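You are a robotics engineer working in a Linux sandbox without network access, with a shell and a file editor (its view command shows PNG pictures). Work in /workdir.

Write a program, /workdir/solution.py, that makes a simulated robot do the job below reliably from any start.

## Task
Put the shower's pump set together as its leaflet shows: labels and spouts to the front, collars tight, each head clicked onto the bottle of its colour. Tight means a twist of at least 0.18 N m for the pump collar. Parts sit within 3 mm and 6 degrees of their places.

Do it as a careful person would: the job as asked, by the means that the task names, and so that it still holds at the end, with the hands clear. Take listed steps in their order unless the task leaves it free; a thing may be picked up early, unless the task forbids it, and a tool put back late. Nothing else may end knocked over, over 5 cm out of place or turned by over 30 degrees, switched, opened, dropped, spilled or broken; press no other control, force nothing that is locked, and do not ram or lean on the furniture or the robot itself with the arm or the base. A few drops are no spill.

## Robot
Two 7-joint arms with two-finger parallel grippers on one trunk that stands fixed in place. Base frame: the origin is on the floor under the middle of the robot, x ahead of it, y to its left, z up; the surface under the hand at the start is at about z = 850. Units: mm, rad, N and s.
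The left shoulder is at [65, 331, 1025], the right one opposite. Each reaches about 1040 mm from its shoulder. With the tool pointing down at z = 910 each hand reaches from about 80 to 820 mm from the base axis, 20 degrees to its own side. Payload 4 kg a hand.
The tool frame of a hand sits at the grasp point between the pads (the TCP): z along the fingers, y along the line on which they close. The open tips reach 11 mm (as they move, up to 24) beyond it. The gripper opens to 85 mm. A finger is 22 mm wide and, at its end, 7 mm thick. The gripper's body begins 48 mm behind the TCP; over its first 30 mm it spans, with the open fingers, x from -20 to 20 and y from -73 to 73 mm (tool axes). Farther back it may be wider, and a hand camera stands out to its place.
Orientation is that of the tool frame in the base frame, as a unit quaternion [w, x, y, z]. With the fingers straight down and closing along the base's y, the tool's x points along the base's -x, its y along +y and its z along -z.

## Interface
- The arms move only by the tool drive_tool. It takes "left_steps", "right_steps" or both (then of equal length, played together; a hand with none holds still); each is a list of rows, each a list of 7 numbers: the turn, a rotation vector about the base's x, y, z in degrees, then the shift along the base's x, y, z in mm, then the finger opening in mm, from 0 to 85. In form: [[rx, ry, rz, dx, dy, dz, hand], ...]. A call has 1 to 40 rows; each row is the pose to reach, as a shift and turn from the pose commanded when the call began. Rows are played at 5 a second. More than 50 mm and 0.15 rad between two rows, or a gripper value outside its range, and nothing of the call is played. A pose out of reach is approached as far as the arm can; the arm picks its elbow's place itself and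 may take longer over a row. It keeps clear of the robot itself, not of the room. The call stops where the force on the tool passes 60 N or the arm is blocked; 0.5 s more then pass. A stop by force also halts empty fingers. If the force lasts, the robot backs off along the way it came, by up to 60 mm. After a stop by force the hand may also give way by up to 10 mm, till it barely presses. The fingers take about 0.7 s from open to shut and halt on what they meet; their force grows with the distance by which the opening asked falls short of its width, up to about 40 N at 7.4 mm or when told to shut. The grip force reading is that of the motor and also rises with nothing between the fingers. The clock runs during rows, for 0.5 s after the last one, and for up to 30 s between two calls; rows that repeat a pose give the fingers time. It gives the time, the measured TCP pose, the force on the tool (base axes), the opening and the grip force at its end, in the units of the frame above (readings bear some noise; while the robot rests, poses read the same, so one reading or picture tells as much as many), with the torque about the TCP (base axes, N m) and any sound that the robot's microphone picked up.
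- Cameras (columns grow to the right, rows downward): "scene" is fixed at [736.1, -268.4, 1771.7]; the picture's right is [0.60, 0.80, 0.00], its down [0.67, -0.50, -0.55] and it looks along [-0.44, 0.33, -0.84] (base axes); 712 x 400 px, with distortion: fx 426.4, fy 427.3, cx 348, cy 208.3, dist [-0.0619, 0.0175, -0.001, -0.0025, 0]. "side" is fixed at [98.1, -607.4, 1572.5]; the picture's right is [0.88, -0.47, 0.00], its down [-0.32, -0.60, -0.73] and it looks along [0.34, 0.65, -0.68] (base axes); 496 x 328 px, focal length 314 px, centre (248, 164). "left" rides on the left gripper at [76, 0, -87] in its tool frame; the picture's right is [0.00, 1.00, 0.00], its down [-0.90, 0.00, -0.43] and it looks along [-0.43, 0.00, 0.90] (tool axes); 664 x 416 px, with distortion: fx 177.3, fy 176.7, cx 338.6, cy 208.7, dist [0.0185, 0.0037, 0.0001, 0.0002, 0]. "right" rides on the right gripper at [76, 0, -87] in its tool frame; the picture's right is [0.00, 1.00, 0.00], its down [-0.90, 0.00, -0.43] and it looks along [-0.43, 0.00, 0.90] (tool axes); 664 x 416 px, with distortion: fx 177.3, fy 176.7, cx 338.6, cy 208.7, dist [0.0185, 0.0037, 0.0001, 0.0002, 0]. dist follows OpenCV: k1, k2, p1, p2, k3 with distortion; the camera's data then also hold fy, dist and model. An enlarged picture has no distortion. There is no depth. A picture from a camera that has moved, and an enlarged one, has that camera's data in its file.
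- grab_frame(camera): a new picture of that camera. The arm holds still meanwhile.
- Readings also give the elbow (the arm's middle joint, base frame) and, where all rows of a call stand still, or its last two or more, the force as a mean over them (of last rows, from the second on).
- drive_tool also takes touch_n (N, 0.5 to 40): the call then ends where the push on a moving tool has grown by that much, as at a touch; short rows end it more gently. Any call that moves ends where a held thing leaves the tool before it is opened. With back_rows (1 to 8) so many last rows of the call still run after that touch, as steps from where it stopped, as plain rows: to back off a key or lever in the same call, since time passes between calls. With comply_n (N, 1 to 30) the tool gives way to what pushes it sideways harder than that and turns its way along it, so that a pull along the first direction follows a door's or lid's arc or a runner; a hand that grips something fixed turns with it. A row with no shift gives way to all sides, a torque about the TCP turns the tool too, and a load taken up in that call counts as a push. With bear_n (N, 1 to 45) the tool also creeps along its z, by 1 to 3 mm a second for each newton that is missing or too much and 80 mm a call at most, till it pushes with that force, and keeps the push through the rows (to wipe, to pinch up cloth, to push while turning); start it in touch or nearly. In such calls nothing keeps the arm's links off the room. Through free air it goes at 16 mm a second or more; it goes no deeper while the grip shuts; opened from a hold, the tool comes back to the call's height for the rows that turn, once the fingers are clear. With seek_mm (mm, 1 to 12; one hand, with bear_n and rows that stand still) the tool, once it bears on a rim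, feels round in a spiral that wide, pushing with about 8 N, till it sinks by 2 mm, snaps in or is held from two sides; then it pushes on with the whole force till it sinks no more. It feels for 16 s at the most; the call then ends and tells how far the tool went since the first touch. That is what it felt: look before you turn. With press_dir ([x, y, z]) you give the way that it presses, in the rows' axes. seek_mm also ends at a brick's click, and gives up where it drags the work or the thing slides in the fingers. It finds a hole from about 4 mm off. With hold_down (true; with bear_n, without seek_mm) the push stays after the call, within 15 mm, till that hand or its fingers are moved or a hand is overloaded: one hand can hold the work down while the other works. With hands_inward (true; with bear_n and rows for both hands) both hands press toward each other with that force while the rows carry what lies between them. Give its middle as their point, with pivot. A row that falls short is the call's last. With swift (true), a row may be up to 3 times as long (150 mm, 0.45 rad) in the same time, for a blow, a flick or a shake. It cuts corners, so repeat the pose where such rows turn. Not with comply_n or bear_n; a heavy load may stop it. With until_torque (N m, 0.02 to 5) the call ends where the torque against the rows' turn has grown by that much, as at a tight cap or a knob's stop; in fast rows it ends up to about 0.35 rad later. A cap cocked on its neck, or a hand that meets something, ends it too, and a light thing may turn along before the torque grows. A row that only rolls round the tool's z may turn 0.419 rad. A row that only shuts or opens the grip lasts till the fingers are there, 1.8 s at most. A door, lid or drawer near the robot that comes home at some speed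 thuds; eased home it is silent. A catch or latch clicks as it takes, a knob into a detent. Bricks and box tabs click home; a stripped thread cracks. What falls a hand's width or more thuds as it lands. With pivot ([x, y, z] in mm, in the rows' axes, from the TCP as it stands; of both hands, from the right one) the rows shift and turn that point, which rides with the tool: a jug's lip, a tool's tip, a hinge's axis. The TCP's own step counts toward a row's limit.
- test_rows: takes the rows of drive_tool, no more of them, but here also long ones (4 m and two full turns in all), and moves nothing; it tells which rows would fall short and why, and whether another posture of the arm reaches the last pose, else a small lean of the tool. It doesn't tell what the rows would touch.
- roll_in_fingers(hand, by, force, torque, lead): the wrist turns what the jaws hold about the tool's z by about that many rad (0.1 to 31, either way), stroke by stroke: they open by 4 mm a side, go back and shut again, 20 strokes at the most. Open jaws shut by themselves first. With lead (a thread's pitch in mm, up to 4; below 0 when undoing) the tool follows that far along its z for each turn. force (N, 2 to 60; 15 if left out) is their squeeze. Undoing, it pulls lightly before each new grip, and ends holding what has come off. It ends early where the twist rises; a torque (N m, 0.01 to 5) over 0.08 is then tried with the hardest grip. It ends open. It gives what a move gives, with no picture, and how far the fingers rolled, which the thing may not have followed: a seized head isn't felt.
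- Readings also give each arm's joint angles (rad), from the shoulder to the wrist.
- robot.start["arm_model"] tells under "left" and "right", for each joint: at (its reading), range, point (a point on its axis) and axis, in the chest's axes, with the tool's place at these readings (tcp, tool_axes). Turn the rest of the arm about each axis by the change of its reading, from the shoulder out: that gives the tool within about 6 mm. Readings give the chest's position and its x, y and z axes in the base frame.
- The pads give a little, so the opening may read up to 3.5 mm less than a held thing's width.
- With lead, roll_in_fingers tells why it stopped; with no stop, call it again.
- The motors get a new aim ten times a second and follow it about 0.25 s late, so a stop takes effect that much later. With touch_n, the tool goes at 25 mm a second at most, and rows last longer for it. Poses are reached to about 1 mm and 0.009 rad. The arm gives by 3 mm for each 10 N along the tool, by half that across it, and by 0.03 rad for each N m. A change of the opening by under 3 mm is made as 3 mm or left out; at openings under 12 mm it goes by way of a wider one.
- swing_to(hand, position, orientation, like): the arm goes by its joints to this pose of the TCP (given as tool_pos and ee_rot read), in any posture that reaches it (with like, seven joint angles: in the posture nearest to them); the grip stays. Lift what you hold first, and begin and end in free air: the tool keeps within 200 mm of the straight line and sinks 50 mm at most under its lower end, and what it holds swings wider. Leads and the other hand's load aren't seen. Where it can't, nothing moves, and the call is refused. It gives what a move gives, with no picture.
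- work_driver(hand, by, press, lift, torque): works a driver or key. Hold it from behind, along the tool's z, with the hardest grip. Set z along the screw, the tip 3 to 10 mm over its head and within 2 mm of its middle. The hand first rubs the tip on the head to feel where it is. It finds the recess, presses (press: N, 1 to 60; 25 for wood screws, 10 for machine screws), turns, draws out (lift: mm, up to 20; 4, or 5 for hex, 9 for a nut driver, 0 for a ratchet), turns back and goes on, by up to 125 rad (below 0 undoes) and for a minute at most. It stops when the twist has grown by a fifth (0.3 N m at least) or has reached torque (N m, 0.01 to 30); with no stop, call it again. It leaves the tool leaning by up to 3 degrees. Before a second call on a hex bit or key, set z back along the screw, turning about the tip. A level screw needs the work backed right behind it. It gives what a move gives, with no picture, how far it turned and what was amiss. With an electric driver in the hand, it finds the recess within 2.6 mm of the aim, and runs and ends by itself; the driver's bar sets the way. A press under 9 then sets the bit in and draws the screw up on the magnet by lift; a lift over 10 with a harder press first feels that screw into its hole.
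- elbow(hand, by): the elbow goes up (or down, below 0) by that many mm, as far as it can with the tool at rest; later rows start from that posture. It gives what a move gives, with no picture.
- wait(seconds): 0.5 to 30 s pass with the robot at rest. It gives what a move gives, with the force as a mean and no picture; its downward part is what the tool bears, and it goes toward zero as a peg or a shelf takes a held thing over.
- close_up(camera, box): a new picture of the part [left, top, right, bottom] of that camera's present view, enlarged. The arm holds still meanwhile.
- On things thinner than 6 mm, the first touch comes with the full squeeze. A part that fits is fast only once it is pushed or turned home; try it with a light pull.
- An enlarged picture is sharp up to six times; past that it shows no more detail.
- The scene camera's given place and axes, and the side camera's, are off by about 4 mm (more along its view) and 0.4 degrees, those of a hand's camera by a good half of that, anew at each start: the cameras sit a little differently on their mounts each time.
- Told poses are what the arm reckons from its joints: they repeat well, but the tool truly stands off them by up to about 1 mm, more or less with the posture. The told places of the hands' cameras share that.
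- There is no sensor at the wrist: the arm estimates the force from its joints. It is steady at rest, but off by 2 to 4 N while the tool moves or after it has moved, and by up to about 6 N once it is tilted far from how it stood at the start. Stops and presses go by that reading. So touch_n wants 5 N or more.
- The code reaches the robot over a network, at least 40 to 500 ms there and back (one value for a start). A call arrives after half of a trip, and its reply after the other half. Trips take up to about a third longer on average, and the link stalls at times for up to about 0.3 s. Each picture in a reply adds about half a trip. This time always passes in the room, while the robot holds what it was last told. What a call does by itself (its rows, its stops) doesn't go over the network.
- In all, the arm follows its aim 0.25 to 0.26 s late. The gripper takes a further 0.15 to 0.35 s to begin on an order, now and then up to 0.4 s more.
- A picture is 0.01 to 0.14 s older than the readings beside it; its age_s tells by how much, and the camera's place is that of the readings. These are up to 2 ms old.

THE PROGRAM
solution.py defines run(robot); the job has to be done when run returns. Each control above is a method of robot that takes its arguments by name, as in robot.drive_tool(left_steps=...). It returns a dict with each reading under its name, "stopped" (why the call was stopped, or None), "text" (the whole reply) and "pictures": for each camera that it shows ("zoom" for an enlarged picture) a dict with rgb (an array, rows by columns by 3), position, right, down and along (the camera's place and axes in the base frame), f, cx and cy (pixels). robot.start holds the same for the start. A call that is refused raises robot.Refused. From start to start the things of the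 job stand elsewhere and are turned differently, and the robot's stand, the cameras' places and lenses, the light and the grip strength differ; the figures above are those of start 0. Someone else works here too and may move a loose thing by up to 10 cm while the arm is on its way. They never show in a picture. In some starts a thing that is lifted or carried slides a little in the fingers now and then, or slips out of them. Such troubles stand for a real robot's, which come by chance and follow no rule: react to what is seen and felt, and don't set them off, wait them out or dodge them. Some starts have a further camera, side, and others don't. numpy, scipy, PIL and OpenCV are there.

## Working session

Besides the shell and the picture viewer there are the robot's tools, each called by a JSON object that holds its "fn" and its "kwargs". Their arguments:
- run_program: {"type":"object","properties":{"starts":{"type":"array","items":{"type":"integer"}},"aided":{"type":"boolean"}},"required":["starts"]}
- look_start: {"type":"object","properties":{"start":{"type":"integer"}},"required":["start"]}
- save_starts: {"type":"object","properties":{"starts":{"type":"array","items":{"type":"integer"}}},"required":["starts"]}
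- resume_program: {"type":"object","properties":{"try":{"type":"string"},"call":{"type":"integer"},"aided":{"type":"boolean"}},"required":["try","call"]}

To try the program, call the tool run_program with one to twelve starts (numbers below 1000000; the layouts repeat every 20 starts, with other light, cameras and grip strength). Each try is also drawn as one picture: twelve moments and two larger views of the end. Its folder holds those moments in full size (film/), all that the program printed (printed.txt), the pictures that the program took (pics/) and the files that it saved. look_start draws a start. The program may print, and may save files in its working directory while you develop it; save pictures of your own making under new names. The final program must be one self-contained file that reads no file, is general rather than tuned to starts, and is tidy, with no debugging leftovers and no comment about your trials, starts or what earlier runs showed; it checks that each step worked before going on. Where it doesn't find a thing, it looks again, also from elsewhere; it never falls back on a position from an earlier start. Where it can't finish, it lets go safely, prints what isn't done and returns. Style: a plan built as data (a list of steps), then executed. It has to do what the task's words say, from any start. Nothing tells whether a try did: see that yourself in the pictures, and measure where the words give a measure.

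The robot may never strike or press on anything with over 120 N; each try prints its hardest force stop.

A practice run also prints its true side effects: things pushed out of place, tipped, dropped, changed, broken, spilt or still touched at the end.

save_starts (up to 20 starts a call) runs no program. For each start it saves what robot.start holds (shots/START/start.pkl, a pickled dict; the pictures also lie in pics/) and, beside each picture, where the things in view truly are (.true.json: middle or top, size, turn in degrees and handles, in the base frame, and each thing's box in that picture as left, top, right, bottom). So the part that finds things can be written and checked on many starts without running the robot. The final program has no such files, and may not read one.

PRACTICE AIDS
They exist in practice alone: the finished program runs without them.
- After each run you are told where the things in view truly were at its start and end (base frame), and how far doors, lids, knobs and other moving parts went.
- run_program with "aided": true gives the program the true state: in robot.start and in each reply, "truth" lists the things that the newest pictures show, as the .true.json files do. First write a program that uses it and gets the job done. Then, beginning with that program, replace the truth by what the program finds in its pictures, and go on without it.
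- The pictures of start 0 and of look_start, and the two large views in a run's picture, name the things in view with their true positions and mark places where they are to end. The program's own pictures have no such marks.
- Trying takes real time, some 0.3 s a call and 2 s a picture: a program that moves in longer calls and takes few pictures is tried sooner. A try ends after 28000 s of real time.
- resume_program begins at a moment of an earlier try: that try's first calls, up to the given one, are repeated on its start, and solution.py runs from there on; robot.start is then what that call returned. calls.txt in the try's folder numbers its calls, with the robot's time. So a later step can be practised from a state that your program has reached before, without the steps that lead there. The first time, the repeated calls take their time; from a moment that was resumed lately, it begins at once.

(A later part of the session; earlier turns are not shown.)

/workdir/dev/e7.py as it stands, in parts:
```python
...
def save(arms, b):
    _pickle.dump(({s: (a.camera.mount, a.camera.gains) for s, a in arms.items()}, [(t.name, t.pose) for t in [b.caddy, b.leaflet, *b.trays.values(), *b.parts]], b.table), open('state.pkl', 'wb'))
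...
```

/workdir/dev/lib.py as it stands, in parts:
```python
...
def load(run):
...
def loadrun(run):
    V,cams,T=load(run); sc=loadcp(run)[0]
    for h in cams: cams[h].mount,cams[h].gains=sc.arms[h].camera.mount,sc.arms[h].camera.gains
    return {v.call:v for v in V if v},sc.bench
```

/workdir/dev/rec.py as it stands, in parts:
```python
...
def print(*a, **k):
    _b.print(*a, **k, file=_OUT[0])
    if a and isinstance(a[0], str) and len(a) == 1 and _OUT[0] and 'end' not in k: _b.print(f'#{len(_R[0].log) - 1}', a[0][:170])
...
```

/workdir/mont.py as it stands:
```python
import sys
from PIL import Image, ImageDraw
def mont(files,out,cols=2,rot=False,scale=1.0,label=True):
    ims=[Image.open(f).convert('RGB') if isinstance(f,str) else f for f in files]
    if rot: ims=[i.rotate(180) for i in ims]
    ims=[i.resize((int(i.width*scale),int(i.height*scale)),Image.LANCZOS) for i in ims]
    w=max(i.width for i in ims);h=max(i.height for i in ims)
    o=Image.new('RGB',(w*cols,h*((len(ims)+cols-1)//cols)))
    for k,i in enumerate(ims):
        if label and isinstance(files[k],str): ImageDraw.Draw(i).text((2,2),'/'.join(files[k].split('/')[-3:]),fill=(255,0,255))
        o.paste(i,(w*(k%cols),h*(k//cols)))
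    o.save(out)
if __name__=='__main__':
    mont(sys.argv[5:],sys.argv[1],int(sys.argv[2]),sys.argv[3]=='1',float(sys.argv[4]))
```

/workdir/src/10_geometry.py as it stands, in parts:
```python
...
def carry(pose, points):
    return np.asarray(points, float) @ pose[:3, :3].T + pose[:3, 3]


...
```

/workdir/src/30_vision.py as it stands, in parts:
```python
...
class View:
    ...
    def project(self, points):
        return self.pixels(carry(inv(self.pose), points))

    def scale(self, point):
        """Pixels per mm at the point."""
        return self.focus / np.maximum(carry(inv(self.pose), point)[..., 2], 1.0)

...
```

View /workdir/v/a.png

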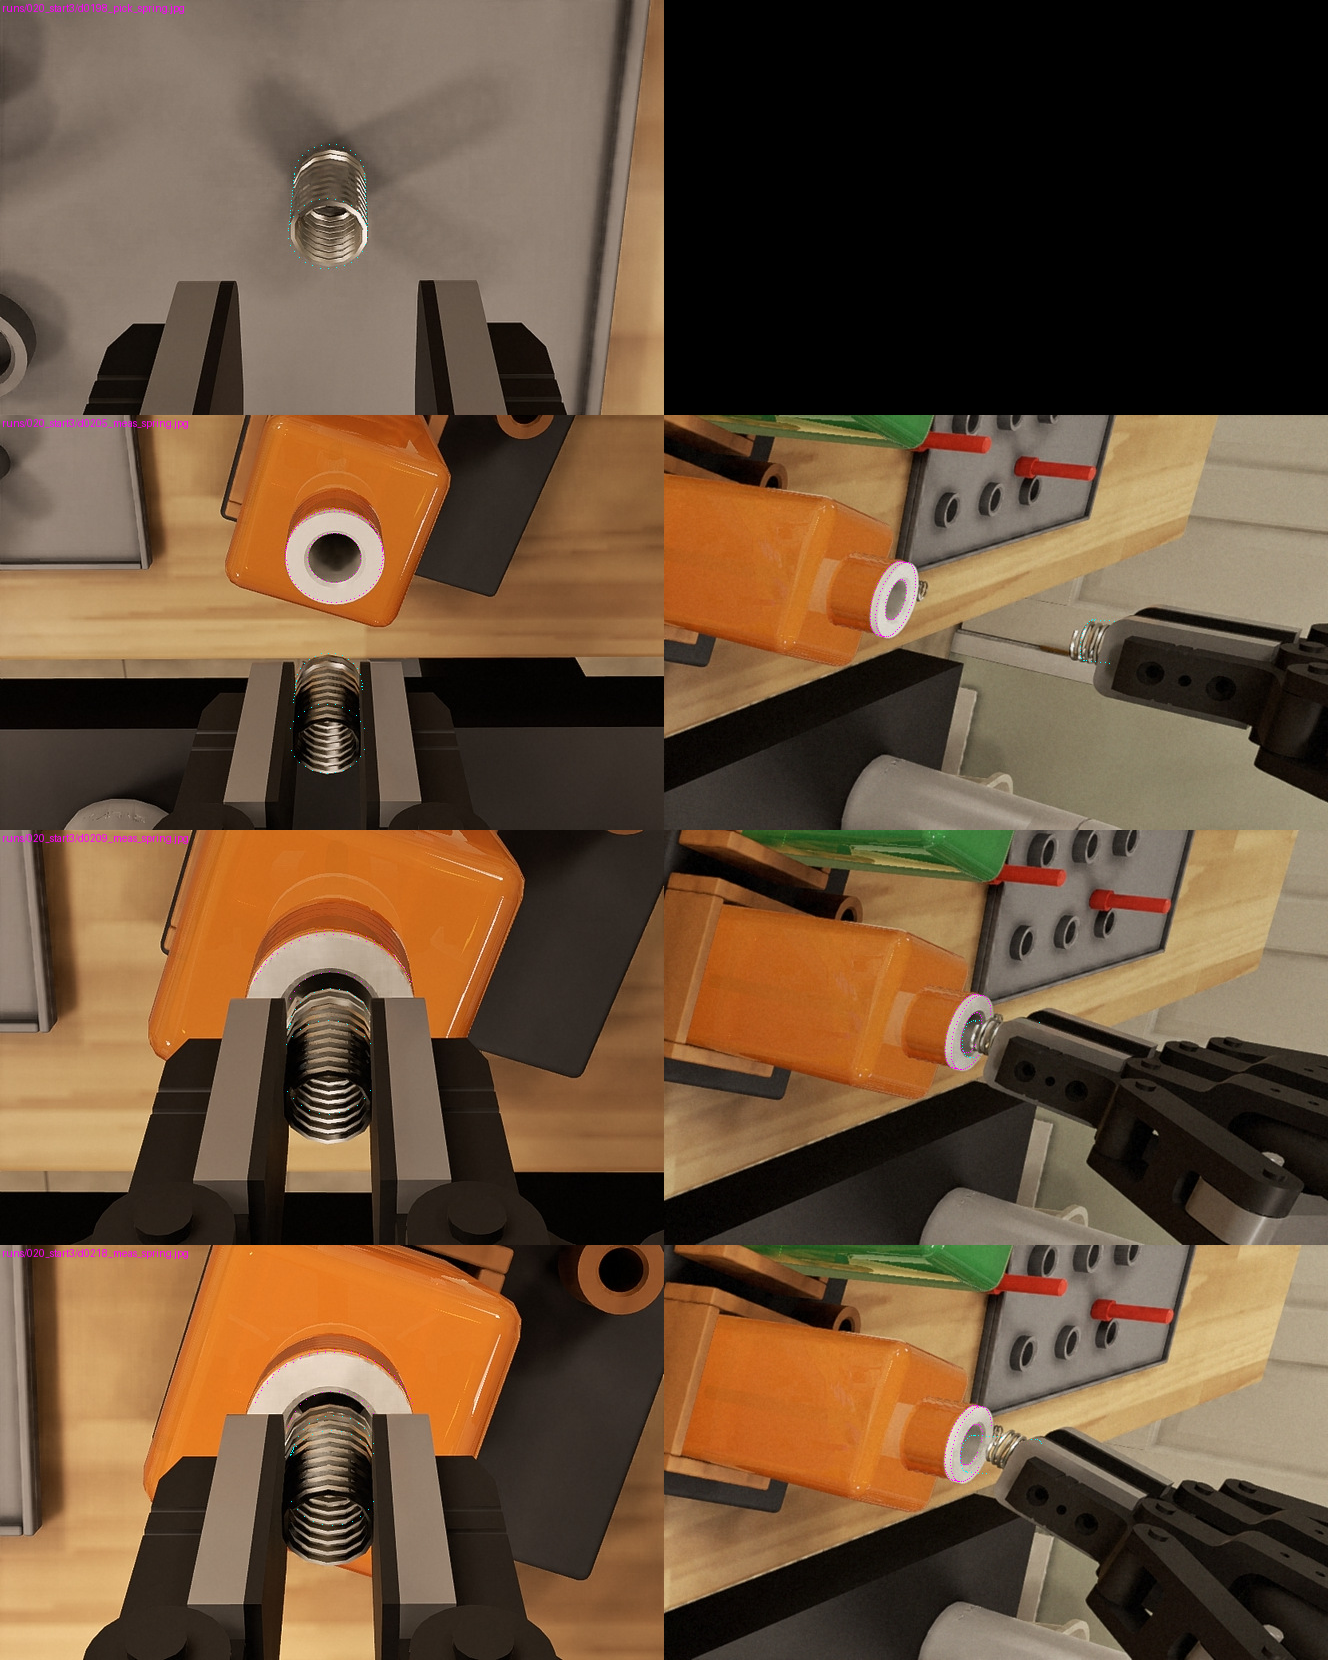

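```bash
cd /workdir; sed -n '405,440p;499,620p' runs/020_start3/out.txt | grep -v " pic \|^grasp" | cut -c1-200; python - <<'E'
import pickle,numpy as np
log=pickle.load(open('runs/020_start3/log.pkl','rb'))
for i in (203,290,291,292,295,296,297,356,357,358,359,360,407,408,409):
    r=log[i][2]; print(i,log[i][0],r.get('right_joint angles'),r.get('right_elbow'),r.get('left_elbow'),r.get('left_tool_pos'))
E
```

```text
STEP insert the piston of the orange bottle [real 469 cpu 47]
   # 284 drive r  t 417.6 [519.3, 133.1, 1079.5] F [-0.1, -0.9, 0.1] Tz -0.06 op 22.0 0.0 j7 -0.899 
   # 285 drive r  t 421.0 [468.9, -312.2, 1080.0] F [-0.1, -0.5, 0.0] Tz 0.05 op 18.0 0.0 j7 -0.016 
   # 286 drive r  t 423.0 [468.7, -311.7, 946.9] F [-0.2, -1.1, 1.1] Tz 0.04 op 18.0 0.1 j7 0.003 
PICK piston [ 469.17 -311.16  855.28] lean [-0.01 -0.02] yaw 0.0 moved [0.37 0.21 0.  ] 0.95
   # 288 drive r {'touch_n': 8} t 425.7 [469.4, -311.5, 907.3] F [-0.1, -1.6, 1.0] Tz 0.15 op 18.0 0.1 j7 0.01 
   # 289 drive r  t 427.3 [469.5, -311.6, 907.5] F [0.0, -1.4, 0.8] Tz 0.17 op 8.1 33.6 j7 0.005 
   # 290 drive r  t 429.1 [469.2, -311.0, 952.9] F [-0.6, -0.5, -0.3] Tz -0.04 op 8.1 33.5 j7 -0.005 
   # 291 drive r  t 431.1 [469.3, -311.1, 1092.8] F [0.2, -0.7, -0.2] Tz 0.13 op 8.1 33.5 j7 -0.019 
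   # 292 drive r  t 434.9 [381.4, 180.0, 1092.2] F [-1.6, -0.1, -0.2] Tz -0.07 op 8.1 33.6 j7 -1.03 
slide? 0.79 0.79
MEAS piston hold [ 0.65 -0.13 -0.57] [ 0.18 -0.41 -0.  ] base [ 0.58 -0.21  0.01] off [-0.45  0.3  -0.55] [0.86 0.78 0.75 0.57] [127, 106, 141, 135]
   # 295 drive r  t 437.2 [381.9, 179.8, 1047.4] F [-1.6, -0.9, 9.2] Tz 0.0 op 8.1 33.3 j7 -1.04 
   # 296 drive r  t 438.3 [382.0, 179.9, 1047.1] F [-0.1, -0.8, 16.5] Tz -0.01 op 8.1 33.4 j7 -1.033 
   # 297 drive r  t 439.5 [382.2, 179.9, 1046.9] F [0.2, -0.7, 16.3] Tz -0.01 op 8.1 33.4 j7 -1.033 
   # 298 drive r  t 441.1 [380.8, 179.6, 1067.4] F [-1.5, -2.2, -0.9] Tz -0.02 op 8.1 34.0 j7 -1.028 
   # 299 drive r  t 442.3 [381.9, 179.6, 1080.2] F [-1.6, -2.1, -0.7] Tz -0.11 op 8.1 33.2 j7 -1.026 
to insert the piston of the orange bottle: the right arm fell short of its goal
STEP insert the piston of the orange bottle [real 502 cpu 48]
   # 300 drive r  t 443.3 [382.2, 179.7, 1092.0] F [-0.7, -0.2, 0.0] Tz 0.04 op 8.1 33.5 j7 -1.023 
   # 301 drive r  t 444.3 [381.3, 179.0, 1092.0] F [-0.3, -0.1, 0.1] Tz 0.09 op 8.1 33.3 j7 -1.031 
slide? 0.55 0.8
MEAS piston hold [-0.17  0.01  0.18] [-0.11 -0.26  0.  ] base [-0.49 -0.82 -0.08] off [-0.55  0.4  -0.57] [0.86 0.82 0.77 0.62] [124, 105, 141, 135]
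   # 304 drive r  t 446.7 [381.2, 179.3, 1047.5] F [0.2, -0.3, 10.6] Tz -0.08 op 8.1 33.6 j7 -1.042 
   # 305 drive r  t 447.7 [381.5, 179.5, 1047.1] F [0.3, -0.5, 17.3] Tz 0.0 op 8.1 33.3 j7 -1.033 
   # 306 drive r  t 448.9 [381.8, 179.8, 1046.8] F [1.1, 0.0, 16.8] Tz -0.02 op 8.1 33.0 j7 -1.033 
   # 307 drive r  t 450.5 [380.2, 178.4, 1067.7] F [-1.2, 0.1, 0.5] Tz -0.02 op 8.1 33.1 j7 -1.03 
   # 308 drive r  t 451.7 [381.8, 179.5, 1080.3] F [-1.7, -0.8, -0.2] Tz -0.03 op 8.1 32.9 j7 -1.026 
to insert the piston of the orange bottle: the right arm fell short of its goal
STEP insert the piston of the orange bottle [real 519 cpu 48]
STEP insert the collar of the blue bottle [real 595 cpu 50]
   # 349 drive r  t 512.5 [523.1, 132.1, 1080.1] F [-0.6, -1.4, 0.4] Tz 0.1 op 18.0 0.1 j7 -0.894 
   # 350 drive r  t 514.9 [464.3, -120.8, 1080.6] F [-0.6, 0.6, 0.6] Tz 0.03 op 41.9 0.0 j7 -0.52 
   # 351 drive r  t 517.1 [464.4, -120.1, 921.4] F [-0.4, -0.5, 1.3] Tz 0.07 op 41.9 0.1 j7 -0.545 
PICK collar [ 464.21 -120.09  855.26] lean [-0.01 -0.04] yaw 0.0 moved [-0.07  0.45  0.  ] 0.96
   # 353 drive r {'touch_n': 8} t 520.0 [463.6, -120.1, 881.0] F [-0.4, -0.3, 1.5] Tz 0.06 op 41.9 0.0 j7 -0.555 
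   # 354 drive r  t 521.6 [463.5, -120.1, 881.2] F [-0.4, 0.0, 1.5] Tz 0.06 op 31.9 24.2 j7 -0.562 
   # 355 drive r  t 523.4 [463.8, -119.8, 926.0] F [-0.8, -1.3, -0.8] Tz -0.08 op 31.9 24.2 j7 -0.55 
   # 356 drive r  t 525.5 [463.9, -119.9, 1066.7] F [-0.7, 0.0, -0.2] Tz -0.08 op 31.9 24.3 j7 -0.527 
   # 357 drive r  t 529.0 [523.2, 121.8, 1065.7] F [-0.8, -0.7, 1.6] Tz -0.09 op 31.9 24.6 j7 -0.761 right hand out of reach, approached as far as the arm can: row 8 (row 8: joint 4, 6 at its end (1 i
   # 358 drive r  t 529.9 [523.2, 123.3, 1064.4] F [0.0, -0.5, 1.5] Tz -0.05 op 31.9 24.2 j7 -0.764 right hand out of reach, approached as far as the arm can: row 1 (row 1: joint 4, 6 at its end (1 is
   # 359 drive r  t 531.1 [523.2, 123.2, 1064.9] F [-0.1, -0.5, 1.5] Tz -0.03 op 31.9 24.2 j7 -0.764 
   # 360 drive r  t 532.2 [521.9, 122.1, 1072.4] F [-0.3, -0.3, 0.3] Tz -0.18 op 31.9 24.6 j7 -0.77 right hand out of reach, approached as far as the arm can: row 2 (row 2: joint 4, 6 at its end (1 is
   # 361 drive r  t 533.0 [521.3, 121.4, 1074.2] F [-0.5, -0.6, -0.1] Tz -0.15 op 31.9 24.2 j7 -0.771 right hand out of reach, approached as far as the arm can: row 1 (row 1: joint 4, 6 at its end (1 
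to insert the collar of the blue bottle: the right arm fell short of its goal
STEP insert the collar of the blue bottle [real 619 cpu 51]
   # 362 drive r  t 534.0 [521.4, 124.1, 1071.2] F [-1.5, -1.8, 0.4] Tz -0.01 op 31.9 24.2 j7 -0.763 right hand out of reach, approached as far as the arm can: row 1 (row 1: joint 4, 6 at its end (1 i
   # 363 drive r  t 534.8 [521.4, 123.9, 1071.5] F [-1.6, -1.9, 0.5] Tz -0.01 op 31.9 23.9 j7 -0.763 right hand out of reach, approached as far as the arm can: row 1 (row 1: joint 4, 6 at its end (1 i
   # 364 drive r  t 536.0 [521.4, 123.9, 1071.4] F [-1.5, -1.9, 0.5] Tz -0.01 op 31.9 24.2 j7 -0.763 
to insert the collar of the blue bottle: the right arm fell short of its goal
STEP insert the collar of the blue bottle [real 623 cpu 51]
   # 365 drive r  t 536.9 [521.4, 123.9, 1071.4] F [-1.6, -1.9, 0.5] Tz -0.01 op 31.9 24.4 j7 -0.763 right hand out of reach, approached as far as the arm can: row 1 (row 1: joint 4, 6 at its end (1 i
   # 366 drive r  t 537.7 [521.4, 123.9, 1071.4] F [-1.5, -1.9, 0.5] Tz -0.01 op 31.9 23.5 j7 -0.763 right hand out of reach, approached as far as the arm can: row 1 (row 1: joint 4, 6 at its end (1 i
   # 367 drive r  t 538.9 [521.4, 123.9, 1071.4] F [-1.6, -1.9, 0.5] Tz -0.01 op 31.9 23.9 j7 -0.763 
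to insert the collar of the blue bottle: the right arm fell short of its goal
gave up to insert the collar of the blue bottle
   # 368 drive r  t 541.8 [463.5, -120.3, 1066.2] F [-1.0, -0.4, 0.4] Tz 0.2 op 31.9 23.9 j7 -0.407 
   # 369 drive r  t 543.8 [463.1, -120.0, 926.1] F [0.4, -0.8, 0.1] Tz 0.06 op 31.9 25.1 j7 -0.363 
   # 370 drive r {'touch_n': 6} t 550.6 [464.0, -120.4, 881.5] F [-0.4, -1.2, 0.9] Tz 0.08 op 31.9 24.4 j7 -0.344 
   # 371 drive r  t 552.3 [464.0, -120.5, 881.5] F [-0.4, -1.9, 0.2] Tz 0.07 op 41.9 0.1 j7 -0.335 
   # 372 drive r  t 554.3 [463.5, -120.3, 926.4] F [-0.3, -2.0, -0.6] Tz -0.09 op 41.9 0.1 j7 -0.358 
STEP insert the brush [real 645 cpu 51]
   # 373 drive r  t 556.5 [463.6, -120.1, 1100.2] F [0.0, -0.7, 0.5] Tz -0.04 op 41.9 0.0 j7 -0.393 
   # 374 drive r  t 558.5 [397.0, -186.9, 1100.7] F [-0.2, -0.2, 1.0] Tz -0.19 op 41.9 0.0 j7 0.386 
   # 375 drive r  t 559.5 [396.6, -185.8, 1079.9] F [0.1, 0.0, 1.1] Tz 0.04 op 41.9 0.0 j7 0.433 
   # 376 drive l  t 561.8 [371.9, 409.6, 1080.4] F [-0.8, 0.2, 0.2] Tz -0.11 op 31.3 0.0 j7 0.251 
   # 377 drive l  t 563.4 [371.7, 409.6, 1003.9] F [-1.3, -0.4, 1.0] Tz 0.16 op 31.3 0.1 j7 0.248 
PICK brush [372.18 410.08 855.24] lean [-0.02  0.13] yaw -0.0 moved [ 1.09  0.11 -0.  ] 0.61
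   # 379 drive l {'touch_n': 8} t 566.1 [372.3, 410.0, 963.8] F [-1.0, -0.6, 0.3] Tz 0.02 op 31.3 0.0 j7 0.243 
   # 380 drive l  t 567.9 [372.4, 410.0, 964.0] F [-1.1, -0.7, 0.3] Tz 0.0 op 20.1 20.0 j7 0.243 
   # 381 drive l  t 569.7 [372.5, 410.0, 1009.2] F [0.0, -0.4, 0.3] Tz -0.11 op 20.1 19.5 j7 0.248 
   # 382 drive l  t 571.7 [372.0, 410.0, 1148.9] F [-0.8, -1.4, -0.2] Tz -0.09 op 20.1 20.4 j7 0.255 
   # 383 drive l  t 574.7 [479.3, 87.6, 1148.9] F [-0.8, -0.3, 0.1] Tz -0.1 op 20.1 19.9 j7 -0.616 
slide? 0.62 0.62
MEAS brush hold [-0.3  -0.18 -0.38] [ 0.34 -0.08  0.  ] base [-0.01 -0.32 -0.07] off [ 0.3  -0.36 -0.98] [0.73 0.69 0.9  0.88] [180, 176, 580, 743]
   # 386 drive l  t 578.7 [480.0, 87.9, 1007.2] F [-1.3, -0.4, 0.1] Tz -0.02 op 20.1 20.0 j7 -0.646 
slide? 0.68 0.69
MEAS brush hold [-0.49  0.11 -0.4 ] [-0.04  0.25  0.  ] base [ 0.18  0.37 -0.42] off [ 0.13 -0.1  -0.95] [0.7  0.69 0.86 0.88] [190, 164, 210, 290]
   # 389 drive l  t 580.5 [480.0, 87.7, 1005.9] F [-1.1, -0.6, -0.3] Tz -0.02 op 20.1 19.9 j7 -0.648 
   # 390 drive l  t 581.3 [480.0, 87.4, 1004.7] F [-1.3, -0.6, 0.3] Tz 0.0 op 20.1 19.4 j7 -0.648 
   # 391 drive l  t 582.1 [480.0, 87.7, 1005.6] F [-1.0, -0.6, 0.7] Tz -0.01 op 20.1 19.4 j7 -0.648 
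   # 392 drive l  t 582.9 [479.9, 87.7, 1004.3] F [-0.9, -0.5, 1.1] Tz 0.0 op 20.1 19.6 j7 -0.648 
homed 3 [0.27 0.16 0.  ] [-0.55 -0.1   0.  ]
   # 393 drive l {'touch_n': 6} t 587.3 [479.5, 87.3, 977.3] F [0.0, -1.8, 0.6] Tz -0.07 op 20.1 20.0 j7 -0.654 
DOWN brush [-0.13 -0.24 -0.43]
   # 394 drive l  t 588.7 [479.5, 87.3, 977.4] F [-0.1, -1.8, 0.8] Tz -0.06 op 30.7 0.0 j7 -0.654 
   # 395 drive l  t 590.7 [479.4, 87.9, 1022.7] F [1.0, -1.1, 0.5] Tz -0.12 op 30.7 0.0 j7 -0.641 
INSP brush [ 0.3  -0.41 -3.15] lean [-0.07  0.06] yaw -0.0 top [ 0.41 -0.28] 0.64 [177, 201]
   # 398 drive l  t 593.5 [479.1, 87.2, 1080.0] F [-0.4, -0.4, -1.2] Tz -0.09 op 30.7 0.1 j7 -0.627 
to insert the brush: the brush does not sit right
STEP insert the brush [real 693 cpu 53]
   # 399 drive l  t 594.5 [479.4, 87.8, 1100.1] F [-0.7, -1.2, -0.7] Tz -0.09 op 30.7 0.0 j7 -0.623 
   # 400 drive l  t 597.7 [396.8, 454.0, 1100.1] F [1.0, -0.1, 0.9] Tz -0.08 op 30.7 0.0 j7 0.73 
   # 401 drive l  t 598.7 [397.1, 453.5, 1080.4] F [0.9, -0.3, 2.0] Tz 0.15 op 30.7 0.1 j7 0.757 
   # 402 drive r  t 601.8 [479.9, 87.8, 1080.5] F [-0.2, -0.6, 1.0] Tz 0.12 op 31.3 0.0 j7 -0.501 
   # 403 drive r  t 603.2 [479.0, 87.1, 1013.5] F [-0.1, -1.4, 0.5] Tz -0.06 op 31.3 0.2 j7 -0.489 
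PICK brush [477.66  86.53 865.09] lean [-0.22  0.77] yaw -17.8 moved [-1.83 -0.61 -0.  ] 0.73
   # 405 drive r {'touch_n': 8} t 605.9 [479.5, 86.7, 973.6] F [-0.5, -0.7, 1.6] Tz -0.06 op 31.3 0.2 j7 -0.473 
   # 406 drive r  t 607.7 [479.8, 86.7, 973.7] F [-0.5, -0.9, 1.2] Tz 0.01 op 19.5 20.5 j7 -0.473 
   # 407 drive r  t 609.5 [479.6, 86.9, 1019.0] F [-0.8, 0.2, -0.4] Tz -0.01 op 19.5 20.2 j7 -0.483 
   # 408 drive r  t 611.5 [479.0, 86.1, 1140.0] F [-0.8, -1.0, -0.2] Tz 0.04 op 19.5 19.7 j7 -0.567 right hand out of reach, approached as far as the arm can: row 6 (row 6: joint 6 at its end (1 is at
   # 409 drive r  t 612.3 [478.0, 85.7, 1142.7] F [-0.5, -1.0, -0.5] Tz -0.07 op 19.5 20.1 j7 -0.567 right hand out of reach, approached as far as the arm can: row 1 (row 1: joint 6 at its end (1 is a
   # 410 drive r  t 613.5 [478.0, 85.7, 1142.5] F [-0.4, -1.0, -0.5] Tz -0.07 op 19.5 20.1 j7 -0.567 
to insert the brush: the right arm fell short of its goal
STEP insert the brush [real 714 cpu 54]
   # 411 drive r  t 614.7 [477.3, 84.8, 1147.0] F [0.1, -0.9, 0.1] Tz -0.12 op 19.5 20.0 j7 -0.567 
   # 412 drive r  t 615.8 [478.2, 86.0, 1147.6] F [-0.5, -1.0, 0.1] Tz -0.12 op 19.5 19.8 j7 -0.724 right hand out of reach, approached as far as the arm can: row 2 (row 2: joint 6 at its end (1 is at
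   # 413 drive r  t 616.9 [478.8, 85.7, 1146.5] F [0.8, -0.7, 0.4] Tz -0.12 op 19.5 19.8 j7 -0.756 right hand out of reach, approached as far as the arm can: row 2 (row 2: joint 6 at its end (1 is at 
   # 414 drive r  t 618.1 [478.8, 85.8, 1146.3] F [0.8, -0.8, 0.4] Tz -0.11 op 19.5 20.1 j7 -0.756 
to insert the brush: the right arm fell short of its goal
gave up to insert the brush
   # 415 drive r  t 619.1 [478.8, 85.8, 1146.3] F [-0.1, -0.2, -0.6] Tz -0.05 op 19.5 20.4 j7 -0.663 right hand out of reach, approached as far as the arm can: row 2 (row 2: joint 6 at its end (1 is a
   # 416 drive r  t 619.9 [478.0, 85.2, 1146.5] F [0.2, -0.6, -1.0] Tz -0.16 op 19.5 19.6 j7 -0.62 right hand out of reach, approached as far as the arm can: row 1 (row 1: joint 6 at its end (1 is at 
the right arm fell short of its goal. Not done: insert the brush; insert the funnel.
   # 417 drive r  t 621.5 [477.7, 85.0, 1148.3] F [0.1, -0.9, 0.0] Tz 0.04 op 19.5 20.5 j7 -0.555 
   # 418 drive r  t 622.3 [477.7, 85.1, 1148.2] F [0.1, -0.9, -0.1] Tz 0.04 op 19.5 19.7 j7 -0.555 right hand out of reach, approached as far as the arm can: row 1 (row 1: joint 6 at its end (1 is at 
The hands could not be taken clear: the right arm fell short of its goal
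END [real 724 cpu 54]
203 drive_tool [0.986, 0.78, -0.072, 0.602, 0.051, 1.763, -1.03] [226.9, -86.1, 1324.0] [180.9, 445.1, 1411.1] [396.3, 453.6, 1080.1]
290 drive_tool [0.12, 0.335, 0.103, 1.772, -0.04, 1.037, -0.005] [198.0, -318.9, 1422.1] [181.1, 444.9, 1411.0] [396.4, 453.3, 1080.1]
291 drive_tool [0.122, 0.23, 0.105, 1.443, -0.024, 1.468, -0.019] [156.3, -324.0, 1433.9] [180.9, 444.1, 1411.0] [396.5, 453.3, 1080.1]
292 drive_tool [0.984, 0.794, -0.087, 0.517, 0.065, 1.833, -1.03] [230.2, -83.0, 1319.8] [180.9, 445.0, 1410.9] [396.4, 453.4, 1080.1]
295 drive_tool [0.977, 0.752, -0.089, 0.744, 0.068, 1.637, -1.04] [225.1, -95.2, 1331.9] [180.9, 445.0, 1410.9] [396.3, 453.3, 1080.1]
296 drive_tool [0.977, 0.756, -0.091, 0.738, 0.07, 1.641, -1.033] [226.0, -93.9, 1331.1] [180.9, 445.0, 1410.9] [396.3, 453.2, 1080.2]
297 drive_tool [0.977, 0.756, -0.089, 0.74, 0.07, 1.641, -1.033] [225.0, -94.1, 1330.9] [180.9, 445.0, 1410.9] [396.3, 453.2, 1080.2]
356 drive_tool [0.377, 0.358, -0.148, 1.356, 0.052, 1.435, -0.527] [198.0, -281.0, 1419.2] [181.1, 444.1, 1411.0] [396.4, 453.3, 1080.1]
357 drive_tool [0.775, 1.054, 0.22, 0.04, -0.216, 2.046, -0.761] [325.1, -77.1, 1232.0] [181.0, 445.1, 1411.0] [396.4, 453.4, 1080.1]
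358 drive_tool [0.775, 1.063, 0.218, 0.023, -0.216, 2.054, -0.764] [327.1, -75.9, 1228.0] [181.0, 445.1, 1411.0] [396.5, 453.3, 1080.1]
359 drive_tool [0.775, 1.061, 0.218, 0.023, -0.216, 2.053, -0.764] [327.1, -76.0, 1228.9] [181.0, 445.1, 1411.0] [396.5, 453.3, 1080.1]
360 drive_tool [0.777, 1.045, 0.22, 0.037, -0.216, 2.049, -0.77] [323.8, -78.0, 1234.9] [181.0, 445.1, 1411.0] [396.4, 453.3, 1080.1]
407 drive_tool [0.862, 0.731, 0.215, 0.874, -0.148, 1.56, -0.483] [247.9, -118.8, 1337.1] [169.1, 457.9, 1411.0] [397.2, 453.5, 1080.6]
408 drive_tool [0.775, 0.841, -0.014, 0.255, 0.005, 2.054, -0.567] [288.0, -114.9, 1305.0] [169.1, 457.9, 1411.0] [397.2, 453.6, 1080.7]
409 drive_tool [0.775, 0.845, -0.01, 0.236, 0.003, 2.068, -0.567] [288.2, -114.0, 1304.0] [169.1, 457.9, 1411.0] [397.2, 453.5, 1080.6]
```

```bash
cd /workdir; rm -f v/*.png; python - <<'E'
from mont import mont
from PIL import Image
r='runs/020_start3/'
a=Image.open(r+'d0397_insp_brush.jpg')
mont([Image.open(r+'d0229_pick_spring.jpg'),Image.open(r+'d0378_pick_brush.jpg'),a.crop((0,0,664,415)),a.crop((664,0,1328,415))],'v/a.png',2)
E
```

```text
(no output)
```

View /workdir/v/a.png

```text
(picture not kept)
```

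```bash
cd /workdir
ls runs/*/d*spring* | tr '\n' ' '; cat > dev/s1.py <<'E'
from lib import *
V,b=loadrun('/workdir/runs/020_start3')
def disk(d): d=max(3,int(d)|1); return cv2.getStructuringElement(cv2.MORPH_ELLIPSE,(d,d))
def tex(v,sc):
    g=np.log(cv2.GaussianBlur(v.rgb*v.camera.gains,(0,0),0.6).mean(2)+30)
    t=cv2.morphologyEx(g,cv2.MORPH_CLOSE,disk(2.4*sc))-cv2.morphologyEx(g,cv2.MORPH_OPEN,disk(2.4*sc))
    t2=cv2.morphologyEx(cv2.morphologyEx(t,cv2.MORPH_CLOSE,disk(1.0*sc)),cv2.MORPH_OPEN,disk(4*sc))
    return t,t2
ims=[]
items=[(198,(389.4,-291,866)),(229,(585,-182.5,861)),(263,None),(204,(381,180.5,1050)),(205,(381,180.5,1045)),(208,(380,180,997)),(209,(380,180,993)),(273,None)]
for c,P in items:
    v=V[c]
    if P is None: P=carry(v.tool,(0,0,62 if c==263 else 24))
    P=np.array(P,float); sc=v.scale(P); uv=v.project(P); k=5.5/sc; M=np.array([[k,0,83-k*uv[0]],[0,k,100-k*uv[1]]])
    t,t2=tex(v,sc); w=lambda a:cv2.warpAffine(a,M,(166,200),flags=cv2.INTER_CUBIC); g=lambda a:np.repeat(np.uint8(np.clip(w(a)*300,0,255))[...,None],3,2)
    ims.append(np.vstack([w(v.rgb),g(t),g(t2)])); print(c,sc)
Image.fromarray(np.hstack(ims)).save('/workdir/v/a.png')
E
rm -f v/*.png; cd dev; python s1.py
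```

```text
runs/014_start1/d019_spring.png runs/014_start1/d020_spring.png runs/014_start1/d021_spring_end.png runs/014_start1/d022_spring.png runs/014_start1/d023_spring.png runs/014_start1/d024_spring_end.png runs/014_start1/d025_spring.png runs/014_start1/d026_spring.png runs/014_start1/d027_spring_end.png runs/020_start3/d0198_pick_spring.jpg runs/020_start3/d0205_meas_spring.jpg runs/020_start3/d0209_meas_spring.jpg runs/020_start3/d0215_meas_spring.jpg runs/020_start3/d0218_meas_spring.jpg runs/020_start3/d0229_pick_spring.jpg runs/020_start3/d0244_pick_spring.jpg runs/020_start3/d0259_pick_spring.jpg runs/020_start3/d0263_pick_spring.jpg runs/020_start3/d0270_meas_spring.jpg runs/020_start3/d0274_meas_spring.jpg 198 6.358895189502593
229 6.352636258416957
263 6.3324621426811065
204 5.872740162287126
205 3.4995548134692718
208 7.651394647937779
209 3.1184477240533806
273 7.7742222572013695
```

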